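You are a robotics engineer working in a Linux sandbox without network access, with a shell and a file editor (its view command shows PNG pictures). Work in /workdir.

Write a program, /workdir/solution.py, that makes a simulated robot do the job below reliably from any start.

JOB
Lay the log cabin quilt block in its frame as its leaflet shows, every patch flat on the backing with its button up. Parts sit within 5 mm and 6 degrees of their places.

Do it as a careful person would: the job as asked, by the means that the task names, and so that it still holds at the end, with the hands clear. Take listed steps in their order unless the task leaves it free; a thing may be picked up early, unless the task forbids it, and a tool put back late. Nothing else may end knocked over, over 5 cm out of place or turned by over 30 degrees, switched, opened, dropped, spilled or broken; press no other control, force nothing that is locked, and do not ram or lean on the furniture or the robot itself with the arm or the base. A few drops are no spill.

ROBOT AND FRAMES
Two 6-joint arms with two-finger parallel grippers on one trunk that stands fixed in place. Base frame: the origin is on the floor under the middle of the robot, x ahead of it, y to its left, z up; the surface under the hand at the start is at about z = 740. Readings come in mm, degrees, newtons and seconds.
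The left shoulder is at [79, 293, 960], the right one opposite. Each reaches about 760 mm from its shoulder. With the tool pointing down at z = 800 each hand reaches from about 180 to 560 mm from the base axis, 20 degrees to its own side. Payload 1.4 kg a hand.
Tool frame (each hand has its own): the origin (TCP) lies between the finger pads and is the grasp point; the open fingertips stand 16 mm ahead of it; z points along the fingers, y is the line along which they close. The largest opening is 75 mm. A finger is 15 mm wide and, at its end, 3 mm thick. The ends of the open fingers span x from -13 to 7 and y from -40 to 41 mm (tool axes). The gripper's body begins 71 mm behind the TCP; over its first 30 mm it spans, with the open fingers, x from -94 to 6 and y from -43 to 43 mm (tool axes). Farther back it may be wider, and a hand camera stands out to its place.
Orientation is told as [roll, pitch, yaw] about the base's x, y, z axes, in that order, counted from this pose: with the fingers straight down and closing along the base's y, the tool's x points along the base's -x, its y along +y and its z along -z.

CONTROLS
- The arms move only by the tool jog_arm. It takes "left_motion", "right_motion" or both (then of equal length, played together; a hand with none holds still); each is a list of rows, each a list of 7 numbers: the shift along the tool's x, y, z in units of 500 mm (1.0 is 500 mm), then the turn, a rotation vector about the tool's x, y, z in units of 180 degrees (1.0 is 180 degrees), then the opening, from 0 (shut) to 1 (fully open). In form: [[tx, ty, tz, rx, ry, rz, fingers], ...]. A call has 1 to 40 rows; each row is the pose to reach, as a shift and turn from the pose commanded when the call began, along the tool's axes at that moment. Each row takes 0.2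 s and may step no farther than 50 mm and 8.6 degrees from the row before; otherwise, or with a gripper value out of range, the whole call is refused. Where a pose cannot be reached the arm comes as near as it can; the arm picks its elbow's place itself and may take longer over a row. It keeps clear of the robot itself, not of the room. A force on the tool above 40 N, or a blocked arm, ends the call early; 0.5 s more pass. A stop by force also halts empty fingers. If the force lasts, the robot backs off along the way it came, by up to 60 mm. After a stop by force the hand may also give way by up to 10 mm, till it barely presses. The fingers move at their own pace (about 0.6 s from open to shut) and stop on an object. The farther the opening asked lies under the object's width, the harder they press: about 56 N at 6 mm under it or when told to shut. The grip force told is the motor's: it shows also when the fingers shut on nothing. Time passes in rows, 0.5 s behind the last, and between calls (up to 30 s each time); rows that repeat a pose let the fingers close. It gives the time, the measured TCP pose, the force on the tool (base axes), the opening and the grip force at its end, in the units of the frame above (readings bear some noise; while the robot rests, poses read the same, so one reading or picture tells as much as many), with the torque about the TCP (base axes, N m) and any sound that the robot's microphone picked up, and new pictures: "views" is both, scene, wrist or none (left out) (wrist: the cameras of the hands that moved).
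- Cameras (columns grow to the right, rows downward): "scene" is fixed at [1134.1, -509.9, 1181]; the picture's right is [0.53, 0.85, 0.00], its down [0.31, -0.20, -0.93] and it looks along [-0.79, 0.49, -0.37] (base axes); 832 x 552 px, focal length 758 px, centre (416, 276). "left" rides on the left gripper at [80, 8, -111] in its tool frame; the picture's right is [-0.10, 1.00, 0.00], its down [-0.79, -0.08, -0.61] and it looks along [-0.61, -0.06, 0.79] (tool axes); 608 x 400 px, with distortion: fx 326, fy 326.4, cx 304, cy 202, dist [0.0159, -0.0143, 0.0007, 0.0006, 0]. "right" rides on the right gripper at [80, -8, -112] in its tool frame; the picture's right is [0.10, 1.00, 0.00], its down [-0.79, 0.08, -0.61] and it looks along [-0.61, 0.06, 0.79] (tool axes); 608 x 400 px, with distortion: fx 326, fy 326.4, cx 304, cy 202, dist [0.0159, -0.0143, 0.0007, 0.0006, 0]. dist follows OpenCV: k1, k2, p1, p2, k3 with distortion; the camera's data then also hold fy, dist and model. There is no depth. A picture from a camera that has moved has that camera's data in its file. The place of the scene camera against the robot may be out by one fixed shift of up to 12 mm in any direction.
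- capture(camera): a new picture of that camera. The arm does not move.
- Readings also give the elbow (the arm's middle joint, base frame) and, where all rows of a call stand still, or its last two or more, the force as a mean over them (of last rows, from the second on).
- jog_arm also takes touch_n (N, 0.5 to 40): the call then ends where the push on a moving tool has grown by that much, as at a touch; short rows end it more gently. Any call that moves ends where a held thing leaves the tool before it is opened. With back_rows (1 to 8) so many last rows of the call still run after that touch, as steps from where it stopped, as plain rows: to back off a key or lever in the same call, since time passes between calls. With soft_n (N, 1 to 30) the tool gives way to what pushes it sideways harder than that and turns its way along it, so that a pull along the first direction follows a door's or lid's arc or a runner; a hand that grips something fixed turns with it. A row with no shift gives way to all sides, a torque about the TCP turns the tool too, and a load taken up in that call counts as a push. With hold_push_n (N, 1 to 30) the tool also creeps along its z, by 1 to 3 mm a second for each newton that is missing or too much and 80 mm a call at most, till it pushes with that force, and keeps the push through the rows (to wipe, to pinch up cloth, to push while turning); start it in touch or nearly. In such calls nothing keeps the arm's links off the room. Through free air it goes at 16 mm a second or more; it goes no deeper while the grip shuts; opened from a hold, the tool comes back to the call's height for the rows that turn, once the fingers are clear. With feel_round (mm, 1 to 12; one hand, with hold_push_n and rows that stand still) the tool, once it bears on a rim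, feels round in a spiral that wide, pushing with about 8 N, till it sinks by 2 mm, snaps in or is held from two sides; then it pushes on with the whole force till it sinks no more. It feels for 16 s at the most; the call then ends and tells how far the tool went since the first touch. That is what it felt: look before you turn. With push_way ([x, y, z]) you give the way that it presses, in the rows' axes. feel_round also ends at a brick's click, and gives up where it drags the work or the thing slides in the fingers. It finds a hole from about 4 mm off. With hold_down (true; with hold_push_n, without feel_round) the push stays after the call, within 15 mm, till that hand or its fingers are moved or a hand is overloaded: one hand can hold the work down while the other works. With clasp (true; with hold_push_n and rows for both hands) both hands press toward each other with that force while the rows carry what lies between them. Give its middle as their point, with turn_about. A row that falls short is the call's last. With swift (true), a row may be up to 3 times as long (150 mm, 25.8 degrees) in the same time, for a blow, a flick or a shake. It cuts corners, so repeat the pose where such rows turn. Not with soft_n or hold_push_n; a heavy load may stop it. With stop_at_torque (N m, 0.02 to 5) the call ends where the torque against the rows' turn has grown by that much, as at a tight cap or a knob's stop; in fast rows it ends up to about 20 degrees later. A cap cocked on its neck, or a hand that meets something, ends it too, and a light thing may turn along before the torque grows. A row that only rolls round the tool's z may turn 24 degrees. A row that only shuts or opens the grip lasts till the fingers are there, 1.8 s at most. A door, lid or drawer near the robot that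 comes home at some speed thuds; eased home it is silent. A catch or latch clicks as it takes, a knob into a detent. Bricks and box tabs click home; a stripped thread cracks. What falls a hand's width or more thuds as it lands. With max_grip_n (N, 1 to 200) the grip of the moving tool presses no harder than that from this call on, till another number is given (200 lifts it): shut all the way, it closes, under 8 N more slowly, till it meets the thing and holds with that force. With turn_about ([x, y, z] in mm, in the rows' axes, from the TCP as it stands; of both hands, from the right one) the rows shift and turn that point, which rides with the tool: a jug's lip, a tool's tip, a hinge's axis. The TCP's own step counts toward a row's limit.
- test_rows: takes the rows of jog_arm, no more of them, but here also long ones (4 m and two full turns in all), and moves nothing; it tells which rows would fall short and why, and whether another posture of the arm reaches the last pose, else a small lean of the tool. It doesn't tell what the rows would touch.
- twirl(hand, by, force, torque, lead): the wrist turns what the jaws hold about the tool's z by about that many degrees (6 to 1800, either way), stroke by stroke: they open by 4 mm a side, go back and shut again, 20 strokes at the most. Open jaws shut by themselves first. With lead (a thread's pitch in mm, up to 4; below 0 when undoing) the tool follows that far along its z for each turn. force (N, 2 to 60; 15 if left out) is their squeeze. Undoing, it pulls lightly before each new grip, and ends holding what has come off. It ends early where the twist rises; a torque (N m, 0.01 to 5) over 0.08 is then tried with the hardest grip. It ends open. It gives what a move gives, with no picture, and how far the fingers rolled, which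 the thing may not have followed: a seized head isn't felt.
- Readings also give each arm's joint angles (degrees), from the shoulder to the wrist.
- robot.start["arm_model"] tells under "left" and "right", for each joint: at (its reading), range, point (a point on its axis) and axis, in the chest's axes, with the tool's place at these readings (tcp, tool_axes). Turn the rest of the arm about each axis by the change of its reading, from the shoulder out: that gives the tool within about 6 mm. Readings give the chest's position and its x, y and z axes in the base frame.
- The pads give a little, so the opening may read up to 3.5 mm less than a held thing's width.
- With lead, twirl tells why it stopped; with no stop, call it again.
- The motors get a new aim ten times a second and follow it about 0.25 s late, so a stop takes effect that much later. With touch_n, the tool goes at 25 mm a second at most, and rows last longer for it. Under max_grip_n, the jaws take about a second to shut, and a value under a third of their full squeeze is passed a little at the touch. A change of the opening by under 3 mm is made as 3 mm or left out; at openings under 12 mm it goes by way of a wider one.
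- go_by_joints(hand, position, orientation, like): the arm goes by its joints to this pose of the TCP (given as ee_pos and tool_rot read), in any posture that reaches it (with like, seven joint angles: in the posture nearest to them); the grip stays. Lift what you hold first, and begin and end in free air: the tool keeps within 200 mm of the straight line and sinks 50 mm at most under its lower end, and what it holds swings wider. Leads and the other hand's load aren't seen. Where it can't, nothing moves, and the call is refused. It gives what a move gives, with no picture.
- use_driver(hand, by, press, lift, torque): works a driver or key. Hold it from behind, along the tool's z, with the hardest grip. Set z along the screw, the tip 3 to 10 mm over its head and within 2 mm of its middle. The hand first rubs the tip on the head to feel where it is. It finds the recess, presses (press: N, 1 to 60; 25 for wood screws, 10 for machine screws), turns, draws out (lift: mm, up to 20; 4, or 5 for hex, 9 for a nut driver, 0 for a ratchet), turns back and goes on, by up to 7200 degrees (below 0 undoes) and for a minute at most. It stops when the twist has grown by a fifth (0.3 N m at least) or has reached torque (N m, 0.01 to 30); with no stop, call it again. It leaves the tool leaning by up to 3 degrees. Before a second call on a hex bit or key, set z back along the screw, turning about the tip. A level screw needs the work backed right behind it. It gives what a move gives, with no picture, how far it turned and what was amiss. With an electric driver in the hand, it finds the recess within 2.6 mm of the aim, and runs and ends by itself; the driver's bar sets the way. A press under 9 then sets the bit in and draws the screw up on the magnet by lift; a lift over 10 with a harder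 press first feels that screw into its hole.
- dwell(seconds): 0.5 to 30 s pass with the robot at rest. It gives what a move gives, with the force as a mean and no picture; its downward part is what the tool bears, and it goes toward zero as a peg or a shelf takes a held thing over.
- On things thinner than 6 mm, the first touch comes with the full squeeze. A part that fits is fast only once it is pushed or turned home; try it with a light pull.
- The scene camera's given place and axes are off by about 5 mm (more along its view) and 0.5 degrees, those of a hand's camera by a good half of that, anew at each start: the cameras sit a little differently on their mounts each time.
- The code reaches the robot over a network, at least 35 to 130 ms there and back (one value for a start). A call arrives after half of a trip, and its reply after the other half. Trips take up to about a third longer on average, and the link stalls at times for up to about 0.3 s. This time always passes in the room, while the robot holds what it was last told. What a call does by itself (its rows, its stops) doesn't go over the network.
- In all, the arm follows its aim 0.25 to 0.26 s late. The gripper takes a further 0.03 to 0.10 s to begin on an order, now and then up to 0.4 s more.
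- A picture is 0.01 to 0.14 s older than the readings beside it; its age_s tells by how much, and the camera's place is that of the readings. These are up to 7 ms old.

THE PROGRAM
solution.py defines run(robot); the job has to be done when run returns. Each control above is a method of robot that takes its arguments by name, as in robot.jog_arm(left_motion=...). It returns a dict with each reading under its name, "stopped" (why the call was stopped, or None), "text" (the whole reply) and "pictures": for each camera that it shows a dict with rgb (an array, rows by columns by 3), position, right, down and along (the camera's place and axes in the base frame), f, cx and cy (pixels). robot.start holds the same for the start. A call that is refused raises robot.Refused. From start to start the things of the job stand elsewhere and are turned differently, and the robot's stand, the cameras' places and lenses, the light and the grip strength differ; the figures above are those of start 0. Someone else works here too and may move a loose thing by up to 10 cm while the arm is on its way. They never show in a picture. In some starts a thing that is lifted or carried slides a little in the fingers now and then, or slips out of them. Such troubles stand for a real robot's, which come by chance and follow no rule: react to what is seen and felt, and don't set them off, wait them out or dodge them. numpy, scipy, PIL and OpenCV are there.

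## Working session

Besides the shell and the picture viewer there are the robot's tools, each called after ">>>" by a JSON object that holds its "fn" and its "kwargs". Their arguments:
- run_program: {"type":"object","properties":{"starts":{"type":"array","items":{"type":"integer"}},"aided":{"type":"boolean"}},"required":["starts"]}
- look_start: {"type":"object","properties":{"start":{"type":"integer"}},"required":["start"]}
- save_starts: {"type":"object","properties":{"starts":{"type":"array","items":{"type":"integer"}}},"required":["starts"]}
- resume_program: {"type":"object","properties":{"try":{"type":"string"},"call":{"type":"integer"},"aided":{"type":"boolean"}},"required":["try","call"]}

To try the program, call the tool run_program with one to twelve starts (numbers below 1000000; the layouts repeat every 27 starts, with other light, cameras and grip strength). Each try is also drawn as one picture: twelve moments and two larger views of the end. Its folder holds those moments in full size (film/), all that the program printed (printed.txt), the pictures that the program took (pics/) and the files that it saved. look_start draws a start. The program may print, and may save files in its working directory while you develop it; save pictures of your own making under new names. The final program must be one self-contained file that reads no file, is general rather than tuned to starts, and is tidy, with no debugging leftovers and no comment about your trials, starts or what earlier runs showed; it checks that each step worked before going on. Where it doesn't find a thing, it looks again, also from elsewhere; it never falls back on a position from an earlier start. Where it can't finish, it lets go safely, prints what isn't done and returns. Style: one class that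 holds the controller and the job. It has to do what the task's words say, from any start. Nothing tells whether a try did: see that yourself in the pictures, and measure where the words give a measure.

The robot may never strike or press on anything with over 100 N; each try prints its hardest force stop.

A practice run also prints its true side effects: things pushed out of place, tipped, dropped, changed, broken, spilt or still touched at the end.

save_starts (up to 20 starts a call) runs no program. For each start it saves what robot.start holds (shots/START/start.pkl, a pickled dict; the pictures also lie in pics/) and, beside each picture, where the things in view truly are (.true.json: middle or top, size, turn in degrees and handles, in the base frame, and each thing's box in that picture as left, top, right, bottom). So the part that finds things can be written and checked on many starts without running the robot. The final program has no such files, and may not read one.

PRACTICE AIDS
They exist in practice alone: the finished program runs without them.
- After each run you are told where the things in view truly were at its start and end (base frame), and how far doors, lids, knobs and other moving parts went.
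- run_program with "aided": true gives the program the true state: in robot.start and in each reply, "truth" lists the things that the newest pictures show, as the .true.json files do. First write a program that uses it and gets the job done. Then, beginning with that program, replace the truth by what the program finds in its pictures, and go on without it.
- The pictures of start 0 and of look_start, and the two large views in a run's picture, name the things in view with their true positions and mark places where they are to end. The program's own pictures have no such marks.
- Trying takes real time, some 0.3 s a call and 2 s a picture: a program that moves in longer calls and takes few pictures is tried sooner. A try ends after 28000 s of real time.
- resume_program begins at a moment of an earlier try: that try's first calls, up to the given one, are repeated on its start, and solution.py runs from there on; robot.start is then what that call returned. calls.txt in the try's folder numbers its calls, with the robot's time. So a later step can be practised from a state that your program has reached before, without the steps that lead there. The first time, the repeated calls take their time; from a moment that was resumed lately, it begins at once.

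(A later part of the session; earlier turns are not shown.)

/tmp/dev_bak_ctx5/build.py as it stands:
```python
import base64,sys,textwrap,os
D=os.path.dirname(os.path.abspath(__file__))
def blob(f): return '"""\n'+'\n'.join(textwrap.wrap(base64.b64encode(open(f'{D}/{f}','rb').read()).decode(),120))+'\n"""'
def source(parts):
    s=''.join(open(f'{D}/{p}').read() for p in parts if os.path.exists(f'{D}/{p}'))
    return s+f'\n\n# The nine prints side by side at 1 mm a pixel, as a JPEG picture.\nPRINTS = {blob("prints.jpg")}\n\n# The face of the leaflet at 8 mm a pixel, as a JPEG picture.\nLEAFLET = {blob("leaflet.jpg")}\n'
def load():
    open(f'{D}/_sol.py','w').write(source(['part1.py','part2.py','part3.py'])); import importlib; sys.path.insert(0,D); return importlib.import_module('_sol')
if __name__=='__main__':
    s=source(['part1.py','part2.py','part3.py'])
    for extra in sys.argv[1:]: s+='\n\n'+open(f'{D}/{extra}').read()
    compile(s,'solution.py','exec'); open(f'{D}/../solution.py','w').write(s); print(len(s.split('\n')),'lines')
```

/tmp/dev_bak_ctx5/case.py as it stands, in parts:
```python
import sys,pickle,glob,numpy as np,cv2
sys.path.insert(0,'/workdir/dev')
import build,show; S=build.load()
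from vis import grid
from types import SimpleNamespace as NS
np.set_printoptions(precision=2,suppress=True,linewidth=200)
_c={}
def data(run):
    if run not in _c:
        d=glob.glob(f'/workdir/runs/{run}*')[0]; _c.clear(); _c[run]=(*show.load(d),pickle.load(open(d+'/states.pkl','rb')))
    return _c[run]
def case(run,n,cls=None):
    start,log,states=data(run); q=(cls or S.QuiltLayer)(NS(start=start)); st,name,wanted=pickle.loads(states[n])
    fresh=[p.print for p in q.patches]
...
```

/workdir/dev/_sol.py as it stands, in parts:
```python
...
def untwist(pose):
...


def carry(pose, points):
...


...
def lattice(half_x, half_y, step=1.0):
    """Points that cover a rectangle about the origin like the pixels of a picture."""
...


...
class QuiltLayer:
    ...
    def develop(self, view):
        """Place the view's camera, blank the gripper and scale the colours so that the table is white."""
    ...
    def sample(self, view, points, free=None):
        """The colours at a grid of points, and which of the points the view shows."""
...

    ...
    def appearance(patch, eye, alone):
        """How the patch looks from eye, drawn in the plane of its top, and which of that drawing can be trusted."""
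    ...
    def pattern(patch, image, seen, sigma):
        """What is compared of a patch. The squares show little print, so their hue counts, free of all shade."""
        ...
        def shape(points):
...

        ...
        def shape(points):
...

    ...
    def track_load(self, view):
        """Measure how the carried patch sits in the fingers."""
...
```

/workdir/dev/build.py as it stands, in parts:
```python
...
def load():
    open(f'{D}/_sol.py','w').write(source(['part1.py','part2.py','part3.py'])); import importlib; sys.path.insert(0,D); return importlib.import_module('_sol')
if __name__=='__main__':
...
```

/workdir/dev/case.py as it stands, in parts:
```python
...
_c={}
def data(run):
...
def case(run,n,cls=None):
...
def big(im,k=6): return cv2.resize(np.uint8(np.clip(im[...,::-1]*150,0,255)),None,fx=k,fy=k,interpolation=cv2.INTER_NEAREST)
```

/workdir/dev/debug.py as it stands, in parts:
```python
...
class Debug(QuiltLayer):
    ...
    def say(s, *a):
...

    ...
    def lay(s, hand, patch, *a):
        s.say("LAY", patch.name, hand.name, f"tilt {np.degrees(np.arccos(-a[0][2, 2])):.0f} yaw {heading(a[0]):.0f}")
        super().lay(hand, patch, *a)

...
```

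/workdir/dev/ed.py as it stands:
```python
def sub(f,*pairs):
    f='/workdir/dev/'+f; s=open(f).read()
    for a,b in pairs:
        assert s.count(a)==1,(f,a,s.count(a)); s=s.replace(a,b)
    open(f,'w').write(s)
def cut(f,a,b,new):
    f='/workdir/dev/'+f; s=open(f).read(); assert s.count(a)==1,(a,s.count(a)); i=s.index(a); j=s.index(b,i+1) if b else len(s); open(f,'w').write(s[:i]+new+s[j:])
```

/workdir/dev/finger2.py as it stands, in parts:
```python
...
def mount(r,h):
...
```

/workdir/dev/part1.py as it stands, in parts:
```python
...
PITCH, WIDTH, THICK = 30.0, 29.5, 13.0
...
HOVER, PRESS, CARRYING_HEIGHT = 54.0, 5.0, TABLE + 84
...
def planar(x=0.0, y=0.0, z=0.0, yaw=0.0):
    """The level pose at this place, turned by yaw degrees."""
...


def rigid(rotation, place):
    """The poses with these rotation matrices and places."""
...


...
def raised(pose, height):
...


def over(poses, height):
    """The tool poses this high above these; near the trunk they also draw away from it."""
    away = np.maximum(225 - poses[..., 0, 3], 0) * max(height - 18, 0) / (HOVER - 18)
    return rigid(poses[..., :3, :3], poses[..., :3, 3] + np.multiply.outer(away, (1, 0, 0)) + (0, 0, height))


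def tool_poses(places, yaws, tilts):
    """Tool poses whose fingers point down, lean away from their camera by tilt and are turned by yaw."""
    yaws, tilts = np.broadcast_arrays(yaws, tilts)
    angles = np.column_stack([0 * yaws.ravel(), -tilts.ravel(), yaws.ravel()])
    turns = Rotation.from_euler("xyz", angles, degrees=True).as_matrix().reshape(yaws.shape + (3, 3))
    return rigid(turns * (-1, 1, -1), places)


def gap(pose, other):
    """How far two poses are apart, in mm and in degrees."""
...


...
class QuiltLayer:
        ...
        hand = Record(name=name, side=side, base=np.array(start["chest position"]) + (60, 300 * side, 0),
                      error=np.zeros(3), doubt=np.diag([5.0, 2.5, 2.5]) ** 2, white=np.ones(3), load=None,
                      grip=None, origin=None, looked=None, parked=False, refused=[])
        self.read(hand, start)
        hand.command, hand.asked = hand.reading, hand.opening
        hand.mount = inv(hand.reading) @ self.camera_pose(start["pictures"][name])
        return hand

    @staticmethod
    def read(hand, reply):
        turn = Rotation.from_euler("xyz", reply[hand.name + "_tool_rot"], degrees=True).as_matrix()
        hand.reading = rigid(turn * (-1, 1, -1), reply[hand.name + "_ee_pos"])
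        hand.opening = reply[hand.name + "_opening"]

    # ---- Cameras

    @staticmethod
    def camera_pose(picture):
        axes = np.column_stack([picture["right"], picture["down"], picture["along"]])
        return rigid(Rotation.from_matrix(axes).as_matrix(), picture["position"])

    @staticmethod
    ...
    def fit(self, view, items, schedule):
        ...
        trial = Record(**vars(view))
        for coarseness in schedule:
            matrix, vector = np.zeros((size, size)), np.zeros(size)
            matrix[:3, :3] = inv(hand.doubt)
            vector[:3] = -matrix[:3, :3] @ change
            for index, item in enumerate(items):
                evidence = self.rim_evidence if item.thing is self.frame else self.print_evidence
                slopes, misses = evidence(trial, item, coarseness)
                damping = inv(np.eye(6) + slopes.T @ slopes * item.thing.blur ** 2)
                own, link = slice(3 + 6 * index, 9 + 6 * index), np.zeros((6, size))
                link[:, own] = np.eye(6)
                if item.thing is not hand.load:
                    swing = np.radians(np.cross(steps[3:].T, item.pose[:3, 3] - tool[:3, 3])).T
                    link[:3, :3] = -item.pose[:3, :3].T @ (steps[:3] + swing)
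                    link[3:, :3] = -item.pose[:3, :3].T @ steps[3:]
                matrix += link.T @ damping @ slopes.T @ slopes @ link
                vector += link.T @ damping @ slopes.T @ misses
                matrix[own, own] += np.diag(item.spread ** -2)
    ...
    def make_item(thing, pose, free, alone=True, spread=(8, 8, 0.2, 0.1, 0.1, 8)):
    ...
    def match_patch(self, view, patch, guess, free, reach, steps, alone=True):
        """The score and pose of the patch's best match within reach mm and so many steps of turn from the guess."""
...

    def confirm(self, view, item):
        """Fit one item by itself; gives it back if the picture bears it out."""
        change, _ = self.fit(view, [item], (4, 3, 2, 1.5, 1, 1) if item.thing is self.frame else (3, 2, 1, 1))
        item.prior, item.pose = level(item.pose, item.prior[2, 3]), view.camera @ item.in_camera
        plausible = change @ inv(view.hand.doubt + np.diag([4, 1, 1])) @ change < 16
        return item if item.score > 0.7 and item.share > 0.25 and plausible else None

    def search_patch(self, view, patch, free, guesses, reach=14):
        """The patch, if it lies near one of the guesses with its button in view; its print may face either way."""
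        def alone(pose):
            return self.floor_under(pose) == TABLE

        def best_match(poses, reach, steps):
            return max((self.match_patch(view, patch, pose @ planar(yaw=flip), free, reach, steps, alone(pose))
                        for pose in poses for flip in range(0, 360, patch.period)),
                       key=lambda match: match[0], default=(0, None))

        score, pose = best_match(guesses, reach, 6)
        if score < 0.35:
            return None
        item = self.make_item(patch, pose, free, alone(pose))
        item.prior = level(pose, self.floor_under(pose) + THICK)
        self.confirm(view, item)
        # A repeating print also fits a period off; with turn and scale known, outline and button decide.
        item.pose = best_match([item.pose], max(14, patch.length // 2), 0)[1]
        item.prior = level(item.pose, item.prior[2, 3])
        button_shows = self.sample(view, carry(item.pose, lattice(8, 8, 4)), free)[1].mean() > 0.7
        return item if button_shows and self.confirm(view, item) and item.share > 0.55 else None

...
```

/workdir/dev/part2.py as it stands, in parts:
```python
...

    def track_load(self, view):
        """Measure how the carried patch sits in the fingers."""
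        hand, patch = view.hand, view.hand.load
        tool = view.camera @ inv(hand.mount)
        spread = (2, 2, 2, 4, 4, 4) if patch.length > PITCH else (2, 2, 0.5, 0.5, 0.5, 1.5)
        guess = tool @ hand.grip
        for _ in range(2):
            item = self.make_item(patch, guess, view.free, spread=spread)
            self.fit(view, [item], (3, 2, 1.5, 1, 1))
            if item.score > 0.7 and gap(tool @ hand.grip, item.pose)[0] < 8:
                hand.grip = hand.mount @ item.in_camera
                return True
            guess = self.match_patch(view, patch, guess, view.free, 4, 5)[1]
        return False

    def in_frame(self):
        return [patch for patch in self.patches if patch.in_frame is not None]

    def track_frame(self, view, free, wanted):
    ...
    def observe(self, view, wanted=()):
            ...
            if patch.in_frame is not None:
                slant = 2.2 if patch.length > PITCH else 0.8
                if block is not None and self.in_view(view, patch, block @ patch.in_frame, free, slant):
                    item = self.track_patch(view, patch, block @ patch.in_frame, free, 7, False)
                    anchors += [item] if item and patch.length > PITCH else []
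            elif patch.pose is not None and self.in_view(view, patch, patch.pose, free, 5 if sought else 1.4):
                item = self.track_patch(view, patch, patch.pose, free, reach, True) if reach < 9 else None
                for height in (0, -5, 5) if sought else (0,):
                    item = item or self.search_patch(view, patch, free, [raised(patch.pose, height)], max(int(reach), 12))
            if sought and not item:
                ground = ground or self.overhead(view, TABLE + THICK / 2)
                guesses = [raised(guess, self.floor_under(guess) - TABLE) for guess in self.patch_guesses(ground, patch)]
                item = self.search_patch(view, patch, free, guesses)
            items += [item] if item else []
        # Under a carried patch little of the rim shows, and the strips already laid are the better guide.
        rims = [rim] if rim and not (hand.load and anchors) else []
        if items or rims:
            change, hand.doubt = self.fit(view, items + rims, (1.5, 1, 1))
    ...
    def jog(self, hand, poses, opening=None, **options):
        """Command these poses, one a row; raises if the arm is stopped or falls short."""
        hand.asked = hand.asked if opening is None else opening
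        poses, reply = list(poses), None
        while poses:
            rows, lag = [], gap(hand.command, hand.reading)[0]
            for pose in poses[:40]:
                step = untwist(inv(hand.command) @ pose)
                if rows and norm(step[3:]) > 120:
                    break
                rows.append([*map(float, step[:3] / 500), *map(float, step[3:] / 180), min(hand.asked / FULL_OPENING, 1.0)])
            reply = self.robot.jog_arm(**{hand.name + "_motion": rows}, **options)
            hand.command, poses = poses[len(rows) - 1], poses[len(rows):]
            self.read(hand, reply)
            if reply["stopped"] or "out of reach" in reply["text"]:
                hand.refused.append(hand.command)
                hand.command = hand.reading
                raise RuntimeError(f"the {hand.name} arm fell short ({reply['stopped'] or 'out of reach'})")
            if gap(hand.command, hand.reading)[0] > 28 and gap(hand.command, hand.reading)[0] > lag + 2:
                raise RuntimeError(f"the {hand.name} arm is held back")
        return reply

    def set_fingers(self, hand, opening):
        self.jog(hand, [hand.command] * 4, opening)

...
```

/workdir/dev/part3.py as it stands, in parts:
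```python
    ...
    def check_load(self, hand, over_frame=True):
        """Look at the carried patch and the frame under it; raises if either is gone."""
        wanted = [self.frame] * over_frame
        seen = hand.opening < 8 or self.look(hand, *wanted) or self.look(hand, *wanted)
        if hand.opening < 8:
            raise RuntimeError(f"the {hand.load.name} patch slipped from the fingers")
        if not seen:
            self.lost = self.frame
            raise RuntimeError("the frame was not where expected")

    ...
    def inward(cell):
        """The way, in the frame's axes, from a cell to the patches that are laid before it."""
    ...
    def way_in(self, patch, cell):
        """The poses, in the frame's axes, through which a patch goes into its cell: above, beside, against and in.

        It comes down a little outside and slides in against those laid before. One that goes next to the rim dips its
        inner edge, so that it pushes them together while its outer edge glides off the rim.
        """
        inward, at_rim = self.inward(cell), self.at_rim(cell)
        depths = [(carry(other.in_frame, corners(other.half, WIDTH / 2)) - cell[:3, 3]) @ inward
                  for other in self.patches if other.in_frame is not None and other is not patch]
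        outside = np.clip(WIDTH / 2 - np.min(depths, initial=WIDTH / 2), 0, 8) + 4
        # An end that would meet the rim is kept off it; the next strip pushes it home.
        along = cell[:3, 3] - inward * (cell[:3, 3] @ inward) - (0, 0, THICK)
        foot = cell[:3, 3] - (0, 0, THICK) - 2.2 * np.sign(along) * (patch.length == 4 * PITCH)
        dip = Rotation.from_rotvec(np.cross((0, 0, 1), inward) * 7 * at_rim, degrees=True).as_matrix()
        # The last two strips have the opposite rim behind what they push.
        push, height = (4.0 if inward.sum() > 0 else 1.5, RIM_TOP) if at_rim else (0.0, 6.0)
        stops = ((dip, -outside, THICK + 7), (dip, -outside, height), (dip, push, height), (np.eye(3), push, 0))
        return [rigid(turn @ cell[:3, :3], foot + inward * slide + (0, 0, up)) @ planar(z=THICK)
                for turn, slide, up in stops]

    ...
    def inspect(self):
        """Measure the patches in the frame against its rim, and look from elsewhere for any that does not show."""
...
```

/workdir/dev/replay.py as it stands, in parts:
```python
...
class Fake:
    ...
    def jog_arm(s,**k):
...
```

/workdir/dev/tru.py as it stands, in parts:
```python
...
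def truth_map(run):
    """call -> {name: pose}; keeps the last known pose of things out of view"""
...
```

View /workdir/dev/t.png

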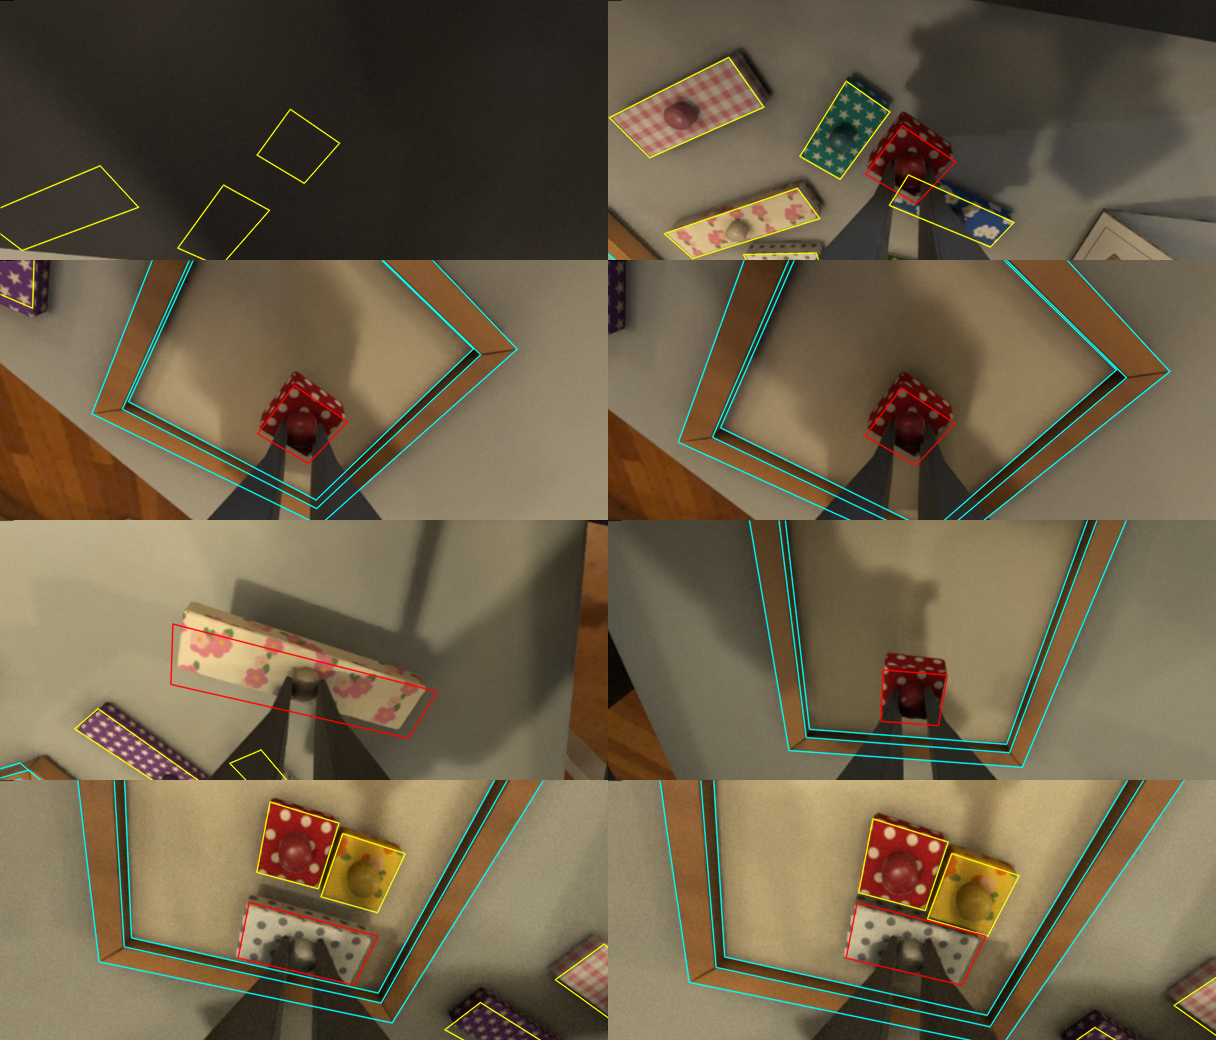

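```bash
cd /workdir/dev; cat > t_held.py <<'EOF'
from case import *
class Q(S.QuiltLayer):
    def fit(s,view,items,schedule):
        r=super().fit(view,items,schedule); it=items[0]
        if it.thing is view.hand.load: print('   fit',round(it.score,2),round(it.share,2),S.untwist(np.linalg.inv(s.g0)@view.hand.mount@it.in_camera))
        return r
ims=[]
for a in sys.argv[1:]:
    run,n=a.split(':'); q,h,v,w=case(run,int(n),Q); q.g0=h.grip; q.develop(v); print(a); print('  ',q.track_load(v)); p=h.load; pose=v.camera@np.linalg.inv(h.mount)@h.grip
    m,ar,pl=q.appearance(p,S.carry(np.linalg.inv(pose),v.camera[:3,3]),True); im,seen=q.sample(v,S.carry(pose,S.lattice(ar.shape[1]/2,ar.shape[0]/2)))
    ims.append(np.hstack([big(x,3) for x in(im*seen[...,None],m,q.pattern(p,im,seen*ar*pl,1)+.5,q.pattern(p,m,seen*ar*pl,1.3)+.5)])[:,:1200])
w=max(i.shape[1] for i in ims); cv2.imwrite('t.png',np.vstack([np.pad(i,((0,0),(0,w-i.shape[1]),(0,0))) for i in ims]))
EOF
python t_held.py 020_start0:90 020_start10:46 020_start10:105 020_start13:132 020_start15:123 020_start16:93; dev=1; grep -E "^(40|42|44|46|48) " ../runs/020_start10/trace.txt | cut -c1-150
```

```text
020_start0:90
   fit 0.71 0.78 [-0.41  1.01 -0.13 -0.09 -0.05 -0.28]
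   True
020_start10:46
   fit 0.47 0.92 [ 1.41 -0.24 -3.14 -0.48 -4.01 -1.55]
   fit 0.86 0.93 [ 0.13  0.53 -8.58  0.24 -0.54 -3.51]
   False
020_start10:105
   fit 0.62 0.61 [-0.02  0.61 -0.07  0.01 -0.02 -0.39]
   fit 0.68 0.62 [ 0.    0.29 -0.07 -0.01 -0.   -0.52]
   False
020_start13:132
   fit 0.69 0.77 [ 0.02 -0.04  0.19  0.68 -0.21 -0.18]
   fit 0.69 0.77 [ 0.03 -0.03  0.18  0.68 -0.2  -0.18]
   False
020_start15:123
   fit 0.36 0.84 [ 0.43  0.86 -0.05  0.05  0.03  0.19]
   fit 0.62 0.85 [ 0.27  0.15 -0.04  0.06  0.02  0.36]
   False
020_start16:93
   fit 0.61 0.78 [-0.62 -0.27 -0.08 -0.02  0.04  0.22]
   fit 0.67 0.78 [-0.35 -0.16 -0.07 -0.02  0.04  0.29]
   False
40 look r [310  -8 822] e[ 2.5 -2.7 -2.4] op24.4 cr cream@[-7.7 -2.7 69.1] 2.1s
42 look r [314  -2 787] e[ 2.1 -2.8 -2.4] op24.4 cr cream@[-1.5 -1.7 33.9] 0.1s
46 look r [316   0 827] e[ 2.3 -2.4 -2.4] op12.4 pu held[ 0.7 -1.  17. ]  0.6s
48 look r [ 371 -134  821] e[ 2.3 -2.4 -2.4] op12.4  held[ 0.7 -1.  17. ]  0.5s
```

View /workdir/dev/t.png

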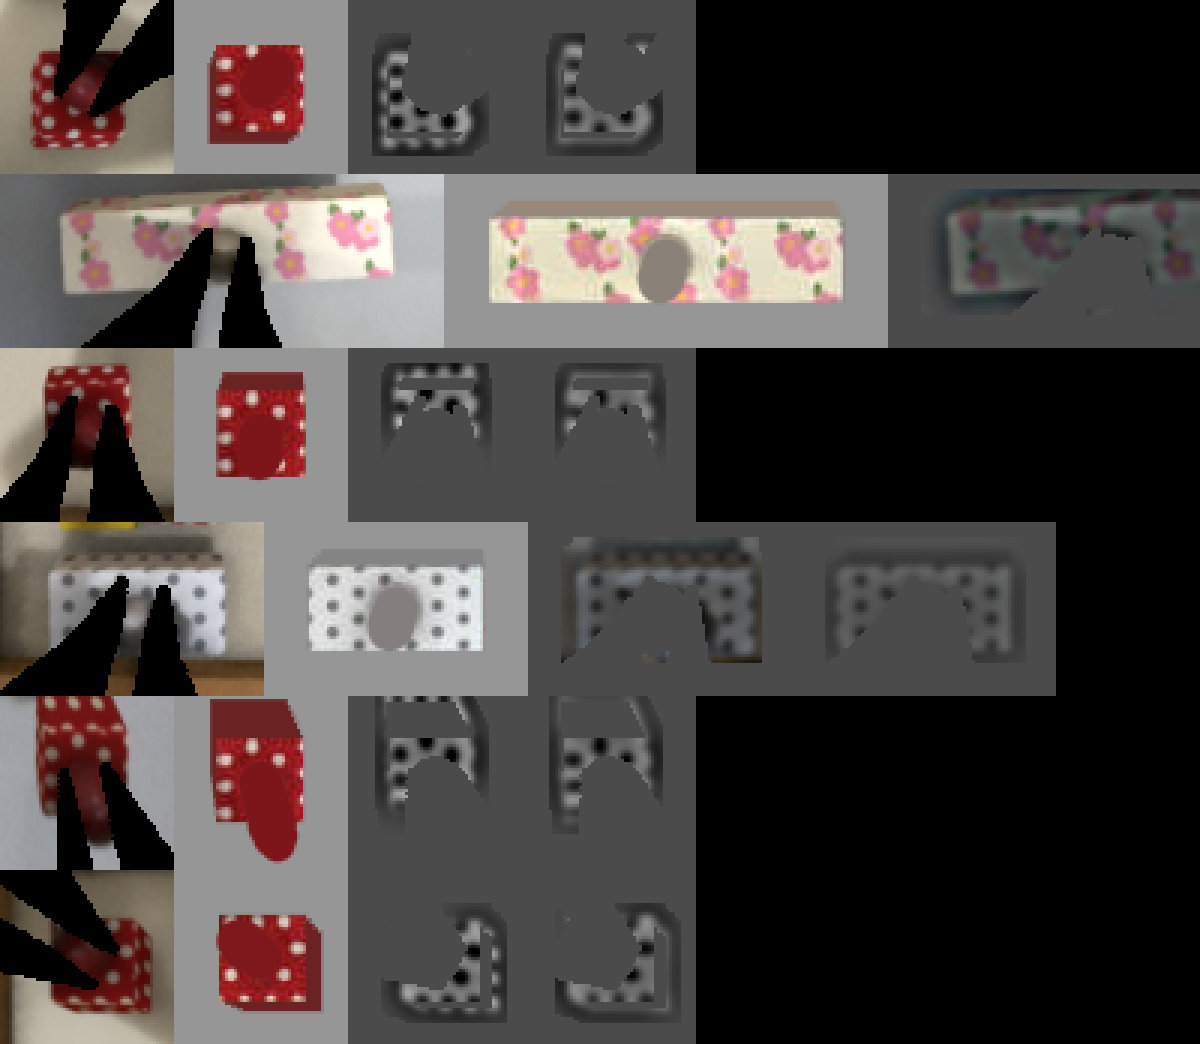

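```bash
cd /workdir/dev; python - <<'EOF'
from tru import *
TM=truth_map('020_start10'); s,log,st=data('020_start10')
for n in (42,46,48): print(n,TM[n]['cr'][:3,3],[ (x['centre'],x['tilt']) for x in log[n-1][2]['truth'] if x['size'][1]>115 and x['size'][1]<125])
for n in range(42,47): print(n,log[n-1][2]['right_ee_pos'],log[n-1][2]['right_opening'])
EOF
python - <<'EOF'
from ed import *
cut('part1.py','def over(','def tool_poses','''def over(poses, height):
    """The tool poses this high above these; higher up they also draw back along their lean and away from the trunk."""
    away = np.multiply.outer(np.maximum(225 - poses[..., 0, 3], 0), (1, 0, 0)) - poses[..., :3, 2] * (30, 30, 0)
    return rigid(poses[..., :3, :3], poses[..., :3, 3] + away * max(height - 18, 0) / (HOVER - 18) + (0, 0, height))


''')
sub('part1.py',
("""                damping = inv(np.eye(6) + slopes.T @ slopes * item.thing.blur ** 2)
""","""                remoteness = max(1, norm((item.pose - view.camera)[:3, 3]) / (300 if item.thing is self.frame else 170))
                damping = inv(np.eye(6) + slopes.T @ slopes * (item.thing.blur * remoteness ** 2) ** 2)
"""),
("def confirm(self, view, item):","def confirm(self, view, item, least=0.7):"),
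("if item.score > 0.7 and item.share > 0.25","if item.score > least and item.share > 0.25"),
("def search_patch(self, view, patch, free, guesses, reach=14):","def search_patch(self, view, patch, free, guesses, reach=14, least=0.7):"),
("if button_shows and self.confirm(view, item) and","if button_shows and self.confirm(view, item, least) and"),
)
cut('part2.py','    def track_load(','    def in_frame(','''    def track_load(self, view):
        """Measure how the carried patch sits in the fingers; it may have slid down in them."""
        hand, patch = view.hand, view.hand.load
        held, fits = view.camera @ inv(hand.mount) @ hand.grip, []
        spread = (2, 2, 2, 4, 4, 4) if patch.length > PITCH else (2, 2, 0.5, 0.5, 0.5, 1.5)
        for reach, drop in ((0, 0), (4, 0), (6, 4), (8, 8)):
            guess = self.match_patch(view, patch, held @ planar(z=-drop), view.free, reach, 5)[1] if reach else held
            item = self.make_item(patch, guess, view.free, spread=spread)
            self.fit(view, [item], (3, 2, 1.5, 1, 1))
            fits.append((item.score - 0.012 * gap(held, item.pose)[0], item))
            if item.score > 0.75:
                break
        score, item = max(fits, key=lambda fit: fit[0])
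        if score > 0.55:
            hand.grip = hand.mount @ item.in_camera
        return score > 0.55

''')
sub('part2.py',
("""                    item = item or self.search_patch(view, patch, free, [raised(patch.pose, height)], max(int(reach), 12))
""","""                    item = item or self.search_patch(view, patch, free, [raised(patch.pose, height)], max(int(reach), 12),
                                                     0.55 if sought and patch.length == PITCH else 0.7)
"""),
("""            if reply["stopped"] or "out of reach" in reply["text"]:
                hand.refused.append(hand.command)
                hand.command = hand.reading
""","""            if reply["stopped"] or "out of reach" in reply["text"]:
                aim, hand.command = hand.command, hand.reading
                self.check_grip(hand)
                hand.refused.append(aim)
"""),
("""    def set_fingers(""","""    @staticmethod
    def check_grip(hand):
        if hand.load and hand.opening < 8:
            raise RuntimeError(f"the {hand.load.name} patch slipped from the fingers")

    def set_fingers("""))
sub('part3.py',
("""        if hand.opening < 8:
            raise RuntimeError(f"the {hand.load.name} patch slipped from the fingers")
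""","""        self.check_grip(hand)
"""),
("if at_rim else (0.0, 6.0)","if at_rim else (1.2, 6.0)"),
("4.0 if inward.sum() > 0 else 1.5","4.0 if inward.sum() > 0 else 1.2"))
sub('debug.py',("np.arccos(-a[0][2, 2])","np.arccos(min(1, -a[0][2, 2]))"))
EOF
cat build.py | head -30
cat > drop.py <<'EOF'
exec(open('/workdir/dev/debug.py').read()) if False else None
EOF
cat debug.py > drop.py; cat >> drop.py <<'EOF'


class Dropper(Debug):
    """test only: lets go of the load on the way now and then"""
    left = 4

    def jog(s, hand, poses, opening=None, **options):
        if not hasattr(s, "dice"):
            s.dice = np.random.default_rng(int(abs(s.robot.start["left_ee_pos"][0]) * 10 + s.robot.start["pictures"]["scene"]["rgb"].sum()))
        poses = list(poses)
        if hand.load and s.left and opening is None and 6 < len(poses) and inspect.stack()[1].function in ("route", "settle") and s.dice.random() < 0.3:
            k = int(s.dice.integers(2, len(poses))); s.left -= 1; load, hand.load = hand.load, None
            s.say("EVENT drop", load.name)
            keep = poses[:k] + (poses[k:] + [poses[-1]] * 3)[:2]
            rows = [[*map(float, t[:3] / 500), *map(float, t[3:] / 180), 0.0 if i < k - 1 else 0.3] for i, t in enumerate(untwist(inv(hand.command) @ p) for p in keep)][:40]
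            reply = s.robot.jog_arm(**{hand.name + "_motion": rows}); hand.command = keep[len(rows) - 1]; s.read(hand, reply)
            super().jog(hand, [hand.command] * 4, 0.0); hand.load = load
            s.check_grip(hand)
        return super().jog(hand, poses, opening, **options)


Debug = Dropper
EOF
python t_held.py 020_start0:90 020_start10:46 020_start10:105 020_start13:132 020_start15:123 020_start16:93 | grep -v fit | tr '\n' ' '
```

```text
42 [310.   3. 753.] [([310.0, 3.0, 753.0], 0), ([237.0, 328.0, 753.0], 0)]
46 [311.   4. 799.] [([311.0, 4.0, 799.0], 0), ([237.0, 328.0, 753.0], 0)]
48 [ 369. -130.  795.] [([369.0, -130.0, 795.0], 1), ([237.0, 328.0, 753.0], 0)]
42 [313.6, -1.9, 786.7] 24.4
43 [314.2, -0.4, 771.5] 24.4
44 [315.0, -0.3, 771.3] 12.4
45 [315.4, -0.9, 825.8] 12.4
46 [315.7, -0.5, 826.3] 12.4
import base64,sys,textwrap,os
D=os.path.dirname(os.path.abspath(__file__))
def blob(f): return '"""\n'+'\n'.join(textwrap.wrap(base64.b64encode(open(f'{D}/{f}','rb').read()).decode(),120))+'\n"""'
def source(parts):
    s=''.join(open(f'{D}/{p}').read() for p in parts if os.path.exists(f'{D}/{p}'))
    return s+f'\n\n# The nine prints side by side at 1 mm a pixel, as a JPEG picture.\nPRINTS = {blob("prints.jpg")}\n\n# The face of the leaflet at 8 mm a pixel, as a JPEG picture.\nLEAFLET = {blob("leaflet.jpg")}\n'
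def load():
    open(f'{D}/_sol.py','w').write(source(['part1.py','part2.py','part3.py'])); import importlib; sys.path.insert(0,D); return importlib.import_module('_sol')
if __name__=='__main__':
    s=source(['part1.py','part2.py','part3.py'])
    for extra in sys.argv[1:]: s+='\n\n'+open(f'{D}/{extra}').read()
    compile(s,'solution.py','exec'); open(f'{D}/../solution.py','w').write(s); print(len(s.split('\n')),'lines')
020_start0:90    True 020_start10:46    True 020_start10:105    True 020_start13:132    True 020_start15:123    True 020_start16:93    True 
```

```bash
cd /workdir; python dev/build.py drop.py
```

```text
1620 lines
```

>>> {"fn": "run_program", "kwargs": {"starts": [11,19,20,21,22,24,25,26], "aided": true}}

```text
start 11: the program ran to its end; ended at 299 s after 105 calls; force stops 0; side effects: none; picture: runs/021_start11/film.png
truly, at the start (base frame, mm): quilt block frame middle [709.0, -20.0, 749.0], turned 111.0 degrees; square patch middle [683.0, 152.0, 753.0], turned 153.0 degrees; square patch middle [304.0, -172.0, 753.0], turned -132.0 degrees; strip patch middle [344.0, -33.0, 753.0], turned -127.0 degrees; strip patch middle [416.0, -187.0, 753.0], turned 89.0 degrees; strip patch middle [325.0, 62.0, 753.0], turned 65.0 degrees; strip patch middle [515.0, 19.0, 753.0], turned -64.0 degrees; strip patch middle [428.0, 3.0, 753.0], turned -3.0 degrees; strip patch middle [319.0, 197.0, 753.0], turned -33.0 degrees; strip patch middle [472.0, 113.0, 753.0], turned -96.0 degrees; quilt block leaflet middle [629.0, 294.0, 873.0], turned 3.0 degrees
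truly, at the end (base frame, mm): quilt block frame middle [709.0, -20.0, 749.0], turned 111.0 degrees; square patch middle [683.0, 152.0, 753.0], turned 153.0 degrees; square patch middle [304.0, -172.0, 753.0], turned -132.0 degrees; strip patch middle [344.0, -33.0, 753.0], turned -127.0 degrees; strip patch middle [416.0, -187.0, 753.0], turned 89.0 degrees; strip patch middle [325.0, 62.0, 753.0], turned 65.0 degrees; strip patch middle [515.0, 19.0, 753.0], turned -64.0 degrees; strip patch middle [428.0, 3.0, 753.0], turned -3.0 degrees; strip patch middle [319.0, 197.0, 753.0], turned -33.0 degrees; strip patch middle [472.0, 113.0, 753.0], turned -96.0 degrees; quilt block leaflet middle [630.0, 294.0, 873.0], turned 3.0 degrees
Not done: the red is nowhere to be seen. Patches not in their places: red, yellow, white, teal, blue, pink, cream, green, purple.
105 calls 250 s

start 19: the program ran to its end; ended at 73 s after 30 calls; force stops 0; side effects: patch green is still touched; picture: runs/021_start19/film.png
truly, at the start (base frame, mm): quilt block frame middle [678.0, 121.0, 749.0], turned -94.0 degrees; square patch middle [285.0, -126.0, 753.0], turned 80.0 degrees; square patch middle [457.0, 60.0, 753.0], turned -176.0 degrees; strip patch middle [339.0, 38.0, 753.0], turned -94.0 degrees; strip patch middle [336.0, 165.0, 753.0], turned -8.0 degrees; strip patch middle [258.0, 257.0, 753.0], turned 1.0 degrees; strip patch middle [259.0, 9.0, 753.0], turned -159.0 degrees; strip patch middle [434.0, -53.0, 753.0], turned -161.0 degrees; strip patch middle [403.0, 156.0, 753.0], turned -18.0 degrees; strip patch middle [584.0, -140.0, 753.0], turned 176.0 degrees; quilt block leaflet middle [557.0, 373.0, 873.0], turned -1.0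 degrees
truly, at the end (base frame, mm): quilt block frame middle [678.0, 121.0, 749.0], turned -94.0 degrees; square patch middle [285.0, -126.0, 753.0], turned 80.0 degrees; square patch middle [457.0, 60.0, 753.0], turned -176.0 degrees; strip patch middle [339.0, 38.0, 753.0], turned -94.0 degrees; strip patch middle [336.0, 165.0, 753.0], turned -8.0 degrees; strip patch middle [259.0, 9.0, 753.0], turned -159.0 degrees; strip patch middle [434.0, -53.0, 753.0], turned -161.0 degrees; strip patch middle [406.0, 156.0, 806.0], turned -17.0 degrees; strip patch middle [584.0, -140.0, 753.0], turned 176.0 degrees; quilt block leaflet middle [557.0, 373.0, 873.0], turned -1.0 degrees
                   ~~~~~~~~~^^^^^^^^^^^^^^^
  File "solution.py", line 874, in look
    seen = self.observe(self.snapshot(hand), [thing for thing in wanted if thing is not hand.load])
  File "solution.py", line 1544, in observe
    t = time.time(); seen = super().observe(view, wanted); h = view.hand; tool = view.camera @ inv(h.mount)
                            ~~~~~~~~~~~~~~~^^^^^^^^^^^^^^
  File "solution.py", line 700, in observe
    seen += [hand.load] * self.track_load(view)
            ~~~~~~~~~~~~^~~~~~~~~~~~~~~~~~~~~~~
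TypeError: can't multiply sequence by non-int of type 'numpy.bool'

30 calls 89 s

start 20: the program ran to its end; ended at 82 s after 31 calls; force stops 0; side effects: patch cream is still touched; picture: runs/021_start20/film.png
truly, at the start (base frame, mm): quilt block frame middle [691.0, -58.0, 749.0], turned 84.0 degrees; square patch middle [303.0, -232.0, 753.0], turned 60.0 degrees; square patch middle [251.0, 183.0, 753.0], turned -45.0 degrees; strip patch middle [358.0, -96.0, 753.0], turned -79.0 degrees; strip patch middle [353.0, 77.0, 753.0], turned -103.0 degrees; strip patch middle [489.0, 38.0, 753.0], turned -30.0 degrees; strip patch middle [512.0, -85.0, 753.0], turned 3.0 degrees; strip patch middle [490.0, -222.0, 753.0], turned 165.0 degrees; strip patch middle [420.0, 57.0, 753.0], turned -2.0 degrees; strip patch middle [245.0, -9.0, 753.0], turned -5.0 degrees; quilt block leaflet middle [533.0, 277.0, 873.0], turned -1.0 degrees
truly, at the end (base frame, mm): quilt block frame middle [691.0, -58.0, 749.0], turned 84.0 degrees; square patch middle [303.0, -232.0, 753.0], turned 60.0 degrees; square patch middle [251.0, 183.0, 753.0], turned -45.0 degrees; strip patch middle [358.0, -96.0, 753.0], turned -79.0 degrees; strip patch middle [353.0, 77.0, 753.0], turned -103.0 degrees; strip patch middle [489.0, 38.0, 753.0], turned -30.0 degrees; strip patch middle [512.0, -85.0, 753.0], turned 3.0 degrees; strip patch middle [477.0, -236.0, 807.0], turned 164.0 degrees; strip patch middle [420.0, 57.0, 753.0], turned -2.0 degrees; strip patch middle [245.0, -9.0, 753.0], turned -5.0 degrees; quilt block leaflet middle [533.0, 277.0, 873.0], turned -1.0 degrees
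                   ~~~~~~~~~^^^^^^^^^^^^^^^
  File "solution.py", line 874, in look
    seen = self.observe(self.snapshot(hand), [thing for thing in wanted if thing is not hand.load])
  File "solution.py", line 1544, in observe
    t = time.time(); seen = super().observe(view, wanted); h = view.hand; tool = view.camera @ inv(h.mount)
                            ~~~~~~~~~~~~~~~^^^^^^^^^^^^^^
  File "solution.py", line 700, in observe
    seen += [hand.load] * self.track_load(view)
            ~~~~~~~~~~~~^~~~~~~~~~~~~~~~~~~~~~~
TypeError: can't multiply sequence by non-int of type 'numpy.bool'

31 calls 96 s

start 21: the program ran to its end; ended at 200 s after 72 calls; force stops 0; side effects: patch white is still touched; picture: runs/021_start21/film.png
truly, at the start (base frame, mm): quilt block frame middle [698.0, -84.0, 749.0], turned 78.0 degrees; square patch middle [597.0, 86.0, 753.0], turned -180.0 degrees; square patch middle [426.0, 112.0, 753.0], turned -102.0 degrees; strip patch middle [494.0, -200.0, 753.0], turned 148.0 degrees; strip patch middle [299.0, -13.0, 753.0], turned 112.0 degrees; strip patch middle [360.0, -130.0, 753.0], turned -67.0 degrees; strip patch middle [436.0, 10.0, 753.0], turned 38.0 degrees; strip patch middle [407.0, -300.0, 753.0], turned 73.0 degrees; strip patch middle [277.0, 144.0, 753.0], turned -26.0 degrees; strip patch middle [520.0, -44.0, 753.0], turned 10.0 degrees; quilt block leaflet middle [545.0, 274.0, 873.0], turned 0.0 degrees
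truly, at the end (base frame, mm): quilt block frame middle [698.0, -84.0, 749.0], turned 78.0 degrees; square patch middle [597.0, 86.0, 753.0], turned -180.0 degrees; square patch middle [426.0, 112.0, 753.0], turned -102.0 degrees; strip patch middle [492.0, -202.0, 804.0], turned 147.0 degrees; strip patch middle [299.0, -13.0, 753.0], turned 112.0 degrees; strip patch middle [360.0, -130.0, 753.0], turned -67.0 degrees; strip patch middle [436.0, 10.0, 753.0], turned 38.0 degrees; strip patch middle [407.0, -300.0, 753.0], turned 73.0 degrees; strip patch middle [277.0, 144.0, 753.0], turned -26.0 degrees; strip patch middle [520.0, -44.0, 753.0], turned 10.0 degrees; quilt block leaflet middle [545.0, 274.0, 873.0], turned 0.0 degrees; thread guide bar middle [920.0, -92.0, 746.0], turned 0.0 degrees
                   ~~~~~~~~~^^^^^^^^^^^^^^^
  File "solution.py", line 874, in look
    seen = self.observe(self.snapshot(hand), [thing for thing in wanted if thing is not hand.load])
  File "solution.py", line 1544, in observe
    t = time.time(); seen = super().observe(view, wanted); h = view.hand; tool = view.camera @ inv(h.mount)
                            ~~~~~~~~~~~~~~~^^^^^^^^^^^^^^
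  File "solution.py", line 700, in observe
    seen += [hand.load] * self.track_load(view)
            ~~~~~~~~~~~~^~~~~~~~~~~~~~~~~~~~~~~
TypeError: can't multiply sequence by non-int of type 'numpy.bool'

72 calls 173 s

start 22: the program ran to its end; ended at 81 s after 31 calls; force stops 0; side effects: patch yellow is still touched; picture: runs/021_start22/film.png
truly, at the start (base frame, mm): quilt block frame middle [664.0, 56.0, 749.0], turned -76.0 degrees; square patch middle [411.0, -146.0, 753.0], turned 42.0 degrees; square patch middle [389.0, -206.0, 753.0], turned -168.0 degrees; strip patch middle [465.0, -24.0, 753.0], turned 97.0 degrees; strip patch middle [237.0, 41.0, 753.0], turned 59.0 degrees; strip patch middle [582.0, -114.0, 753.0], turned 130.0 degrees; strip patch middle [349.0, 135.0, 753.0], turned -38.0 degrees; strip patch middle [370.0, 6.0, 753.0], turned -22.0 degrees; strip patch middle [443.0, 121.0, 753.0], turned 0.0 degrees; strip patch middle [501.0, 105.0, 753.0], turned 0.0 degrees; quilt block leaflet middle [579.0, 318.0, 873.0], turned 0.0 degrees
truly, at the end (base frame, mm): quilt block frame middle [664.0, 56.0, 749.0], turned -76.0 degrees; square patch middle [411.0, -146.0, 753.0], turned 42.0 degrees; square patch middle [389.0, -208.0, 806.0], turned -173.0 degrees; strip patch middle [465.0, -24.0, 753.0], turned 97.0 degrees; strip patch middle [237.0, 41.0, 753.0], turned 59.0 degrees; strip patch middle [582.0, -114.0, 753.0], turned 130.0 degrees; strip patch middle [349.0, 135.0, 753.0], turned -38.0 degrees; strip patch middle [370.0, 6.0, 753.0], turned -22.0 degrees; strip patch middle [443.0, 121.0, 753.0], turned 0.0 degrees; strip patch middle [501.0, 105.0, 753.0], turned 0.0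 degrees; quilt block leaflet middle [579.0, 318.0, 873.0], turned 0.0 degrees
                   ~~~~~~~~~^^^^^^^^^^^^^^^
  File "solution.py", line 874, in look
    seen = self.observe(self.snapshot(hand), [thing for thing in wanted if thing is not hand.load])
  File "solution.py", line 1544, in observe
    t = time.time(); seen = super().observe(view, wanted); h = view.hand; tool = view.camera @ inv(h.mount)
                            ~~~~~~~~~~~~~~~^^^^^^^^^^^^^^
  File "solution.py", line 700, in observe
    seen += [hand.load] * self.track_load(view)
            ~~~~~~~~~~~~^~~~~~~~~~~~~~~~~~~~~~~
TypeError: can't multiply sequence by non-int of type 'numpy.bool'

31 calls 101 s

start 24: the program ran to its end; ended at 297 s after 104 calls; force stops 0; side effects: none; picture: runs/021_start24/film.png
truly, at the start (base frame, mm): quilt block frame middle [652.0, 3.0, 749.0], turned 7.0 degrees; square patch middle [627.0, -139.0, 753.0], turned -11.0 degrees; square patch middle [260.0, 105.0, 753.0], turned 33.0 degrees; strip patch middle [343.0, -70.0, 753.0], turned -84.0 degrees; strip patch middle [265.0, -25.0, 753.0], turned 13.0 degrees; strip patch middle [416.0, -207.0, 753.0], turned -163.0 degrees; strip patch middle [548.0, -184.0, 753.0], turned -91.0 degrees; strip patch middle [410.0, -75.0, 753.0], turned -180.0 degrees; strip patch middle [416.0, 67.0, 753.0], turned 10.0 degrees; strip patch middle [514.0, 26.0, 753.0], turned 5.0 degrees; quilt block leaflet middle [568.0, 258.0, 873.0], turned -3.0 degrees
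truly, at the end (base frame, mm): quilt block frame middle [652.0, 3.0, 749.0], turned 7.0 degrees; square patch middle [627.0, -139.0, 753.0], turned -11.0 degrees; square patch middle [260.0, 105.0, 753.0], turned 33.0 degrees; strip patch middle [343.0, -70.0, 753.0], turned -84.0 degrees; strip patch middle [265.0, -25.0, 753.0], turned 13.0 degrees; strip patch middle [416.0, -207.0, 753.0], turned -163.0 degrees; strip patch middle [548.0, -184.0, 753.0], turned -91.0 degrees; strip patch middle [410.0, -75.0, 753.0], turned -180.0 degrees; strip patch middle [416.0, 67.0, 753.0], turned 10.0 degrees; strip patch middle [514.0, 26.0, 753.0], turned 5.0 degrees; quilt block leaflet middle [568.0, 258.0, 873.0], turned -3.0 degrees
Not done: the red is nowhere to be seen. Patches not in their places: red, yellow, white, teal, blue, pink, cream, green, purple.
104 calls 241 s

start 25: the program ran to its end; ended at 153 s after 56 calls; force stops 0; side effects: patch blue is still touched; picture: runs/021_start25/film.png
truly, at the start (base frame, mm): quilt block frame middle [658.0, -38.0, 749.0], turned 172.0 degrees; square patch middle [498.0, -161.0, 753.0], turned 146.0 degrees; square patch middle [244.0, -105.0, 753.0], turned 133.0 degrees; strip patch middle [593.0, -196.0, 753.0], turned 144.0 degrees; strip patch middle [437.0, -49.0, 753.0], turned 127.0 degrees; strip patch middle [400.0, -268.0, 753.0], turned -146.0 degrees; strip patch middle [293.0, 92.0, 753.0], turned 62.0 degrees; strip patch middle [329.0, -34.0, 753.0], turned -12.0 degrees; strip patch middle [187.0, 137.0, 753.0], turned 178.0 degrees; strip patch middle [473.0, 79.0, 753.0], turned -146.0 degrees; quilt block leaflet middle [525.0, 275.0, 873.0], turned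 1.0 degrees
truly, at the end (base frame, mm): quilt block frame middle [658.0, -38.0, 749.0], turned 172.0 degrees; square patch middle [498.0, -161.0, 753.0], turned 146.0 degrees; square patch middle [244.0, -105.0, 753.0], turned 133.0 degrees; strip patch middle [593.0, -196.0, 753.0], turned 144.0 degrees; strip patch middle [437.0, -49.0, 753.0], turned 127.0 degrees; strip patch middle [401.0, -267.0, 805.0], turned -145.0 degrees; strip patch middle [293.0, 92.0, 753.0], turned 62.0 degrees; strip patch middle [329.0, -34.0, 753.0], turned -12.0 degrees; strip patch middle [187.0, 137.0, 753.0], turned 178.0 degrees; strip patch middle [473.0, 79.0, 753.0], turned -146.0 degrees; quilt block leaflet middle [525.0, 275.0, 873.0], turned 1.0 degrees
                   ~~~~~~~~~^^^^^^^^^^^^^^^
  File "solution.py", line 874, in look
    seen = self.observe(self.snapshot(hand), [thing for thing in wanted if thing is not hand.load])
  File "solution.py", line 1544, in observe
    t = time.time(); seen = super().observe(view, wanted); h = view.hand; tool = view.camera @ inv(h.mount)
                            ~~~~~~~~~~~~~~~^^^^^^^^^^^^^^
  File "solution.py", line 700, in observe
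    seen += [hand.load] * self.track_load(view)
            ~~~~~~~~~~~~^~~~~~~~~~~~~~~~~~~~~~~
TypeError: can't multiply sequence by non-int of type 'numpy.bool'

56 calls 144 s

start 26: the program ran to its end; ended at 115 s after 42 calls; force stops 0; side effects: patch blue is still touched; picture: runs/021_start26/film.png
truly, at the start (base frame, mm): quilt block frame middle [670.0, -33.0, 749.0], turned -64.0 degrees; square patch middle [324.0, -75.0, 753.0], turned 1.0 degrees; square patch middle [282.0, 167.0, 753.0], turned -111.0 degrees; strip patch middle [344.0, 55.0, 753.0], turned 145.0 degrees; strip patch middle [257.0, 55.0, 753.0], turned 89.0 degrees; strip patch middle [416.0, -171.0, 753.0], turned -145.0 degrees; strip patch middle [509.0, -171.0, 753.0], turned 12.0 degrees; strip patch middle [406.0, -21.0, 753.0], turned 95.0 degrees; strip patch middle [450.0, 75.0, 753.0], turned 0.0 degrees; strip patch middle [508.0, 26.0, 753.0], turned 4.0 degrees; quilt block leaflet middle [541.0, 258.0, 873.0], turned -1.0 degrees
truly, at the end (base frame, mm): quilt block frame middle [670.0, -33.0, 749.0], turned -64.0 degrees; square patch middle [324.0, -75.0, 753.0], turned 1.0 degrees; square patch middle [282.0, 167.0, 753.0], turned -111.0 degrees; strip patch middle [344.0, 55.0, 753.0], turned 145.0 degrees; strip patch middle [257.0, 55.0, 753.0], turned 89.0 degrees; strip patch middle [419.0, -170.0, 806.0], turned -146.0 degrees; strip patch middle [509.0, -171.0, 753.0], turned 12.0 degrees; strip patch middle [406.0, -21.0, 753.0], turned 95.0 degrees; strip patch middle [450.0, 75.0, 753.0], turned 0.0 degrees; strip patch middle [508.0, 26.0, 753.0], turned 4.0 degrees; quilt block leaflet middle [541.0, 258.0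, 873.0], turned -1.0 degrees
                   ~~~~~~~~~^^^^^^^^^^^^^^^
  File "solution.py", line 874, in look
    seen = self.observe(self.snapshot(hand), [thing for thing in wanted if thing is not hand.load])
  File "solution.py", line 1544, in observe
    t = time.time(); seen = super().observe(view, wanted); h = view.hand; tool = view.camera @ inv(h.mount)
                            ~~~~~~~~~~~~~~~^^^^^^^^^^^^^^
  File "solution.py", line 700, in observe
    seen += [hand.load] * self.track_load(view)
            ~~~~~~~~~~~~^~~~~~~~~~~~~~~~~~~~~~~
TypeError: can't multiply sequence by non-int of type 'numpy.bool'

42 calls 123 s
```

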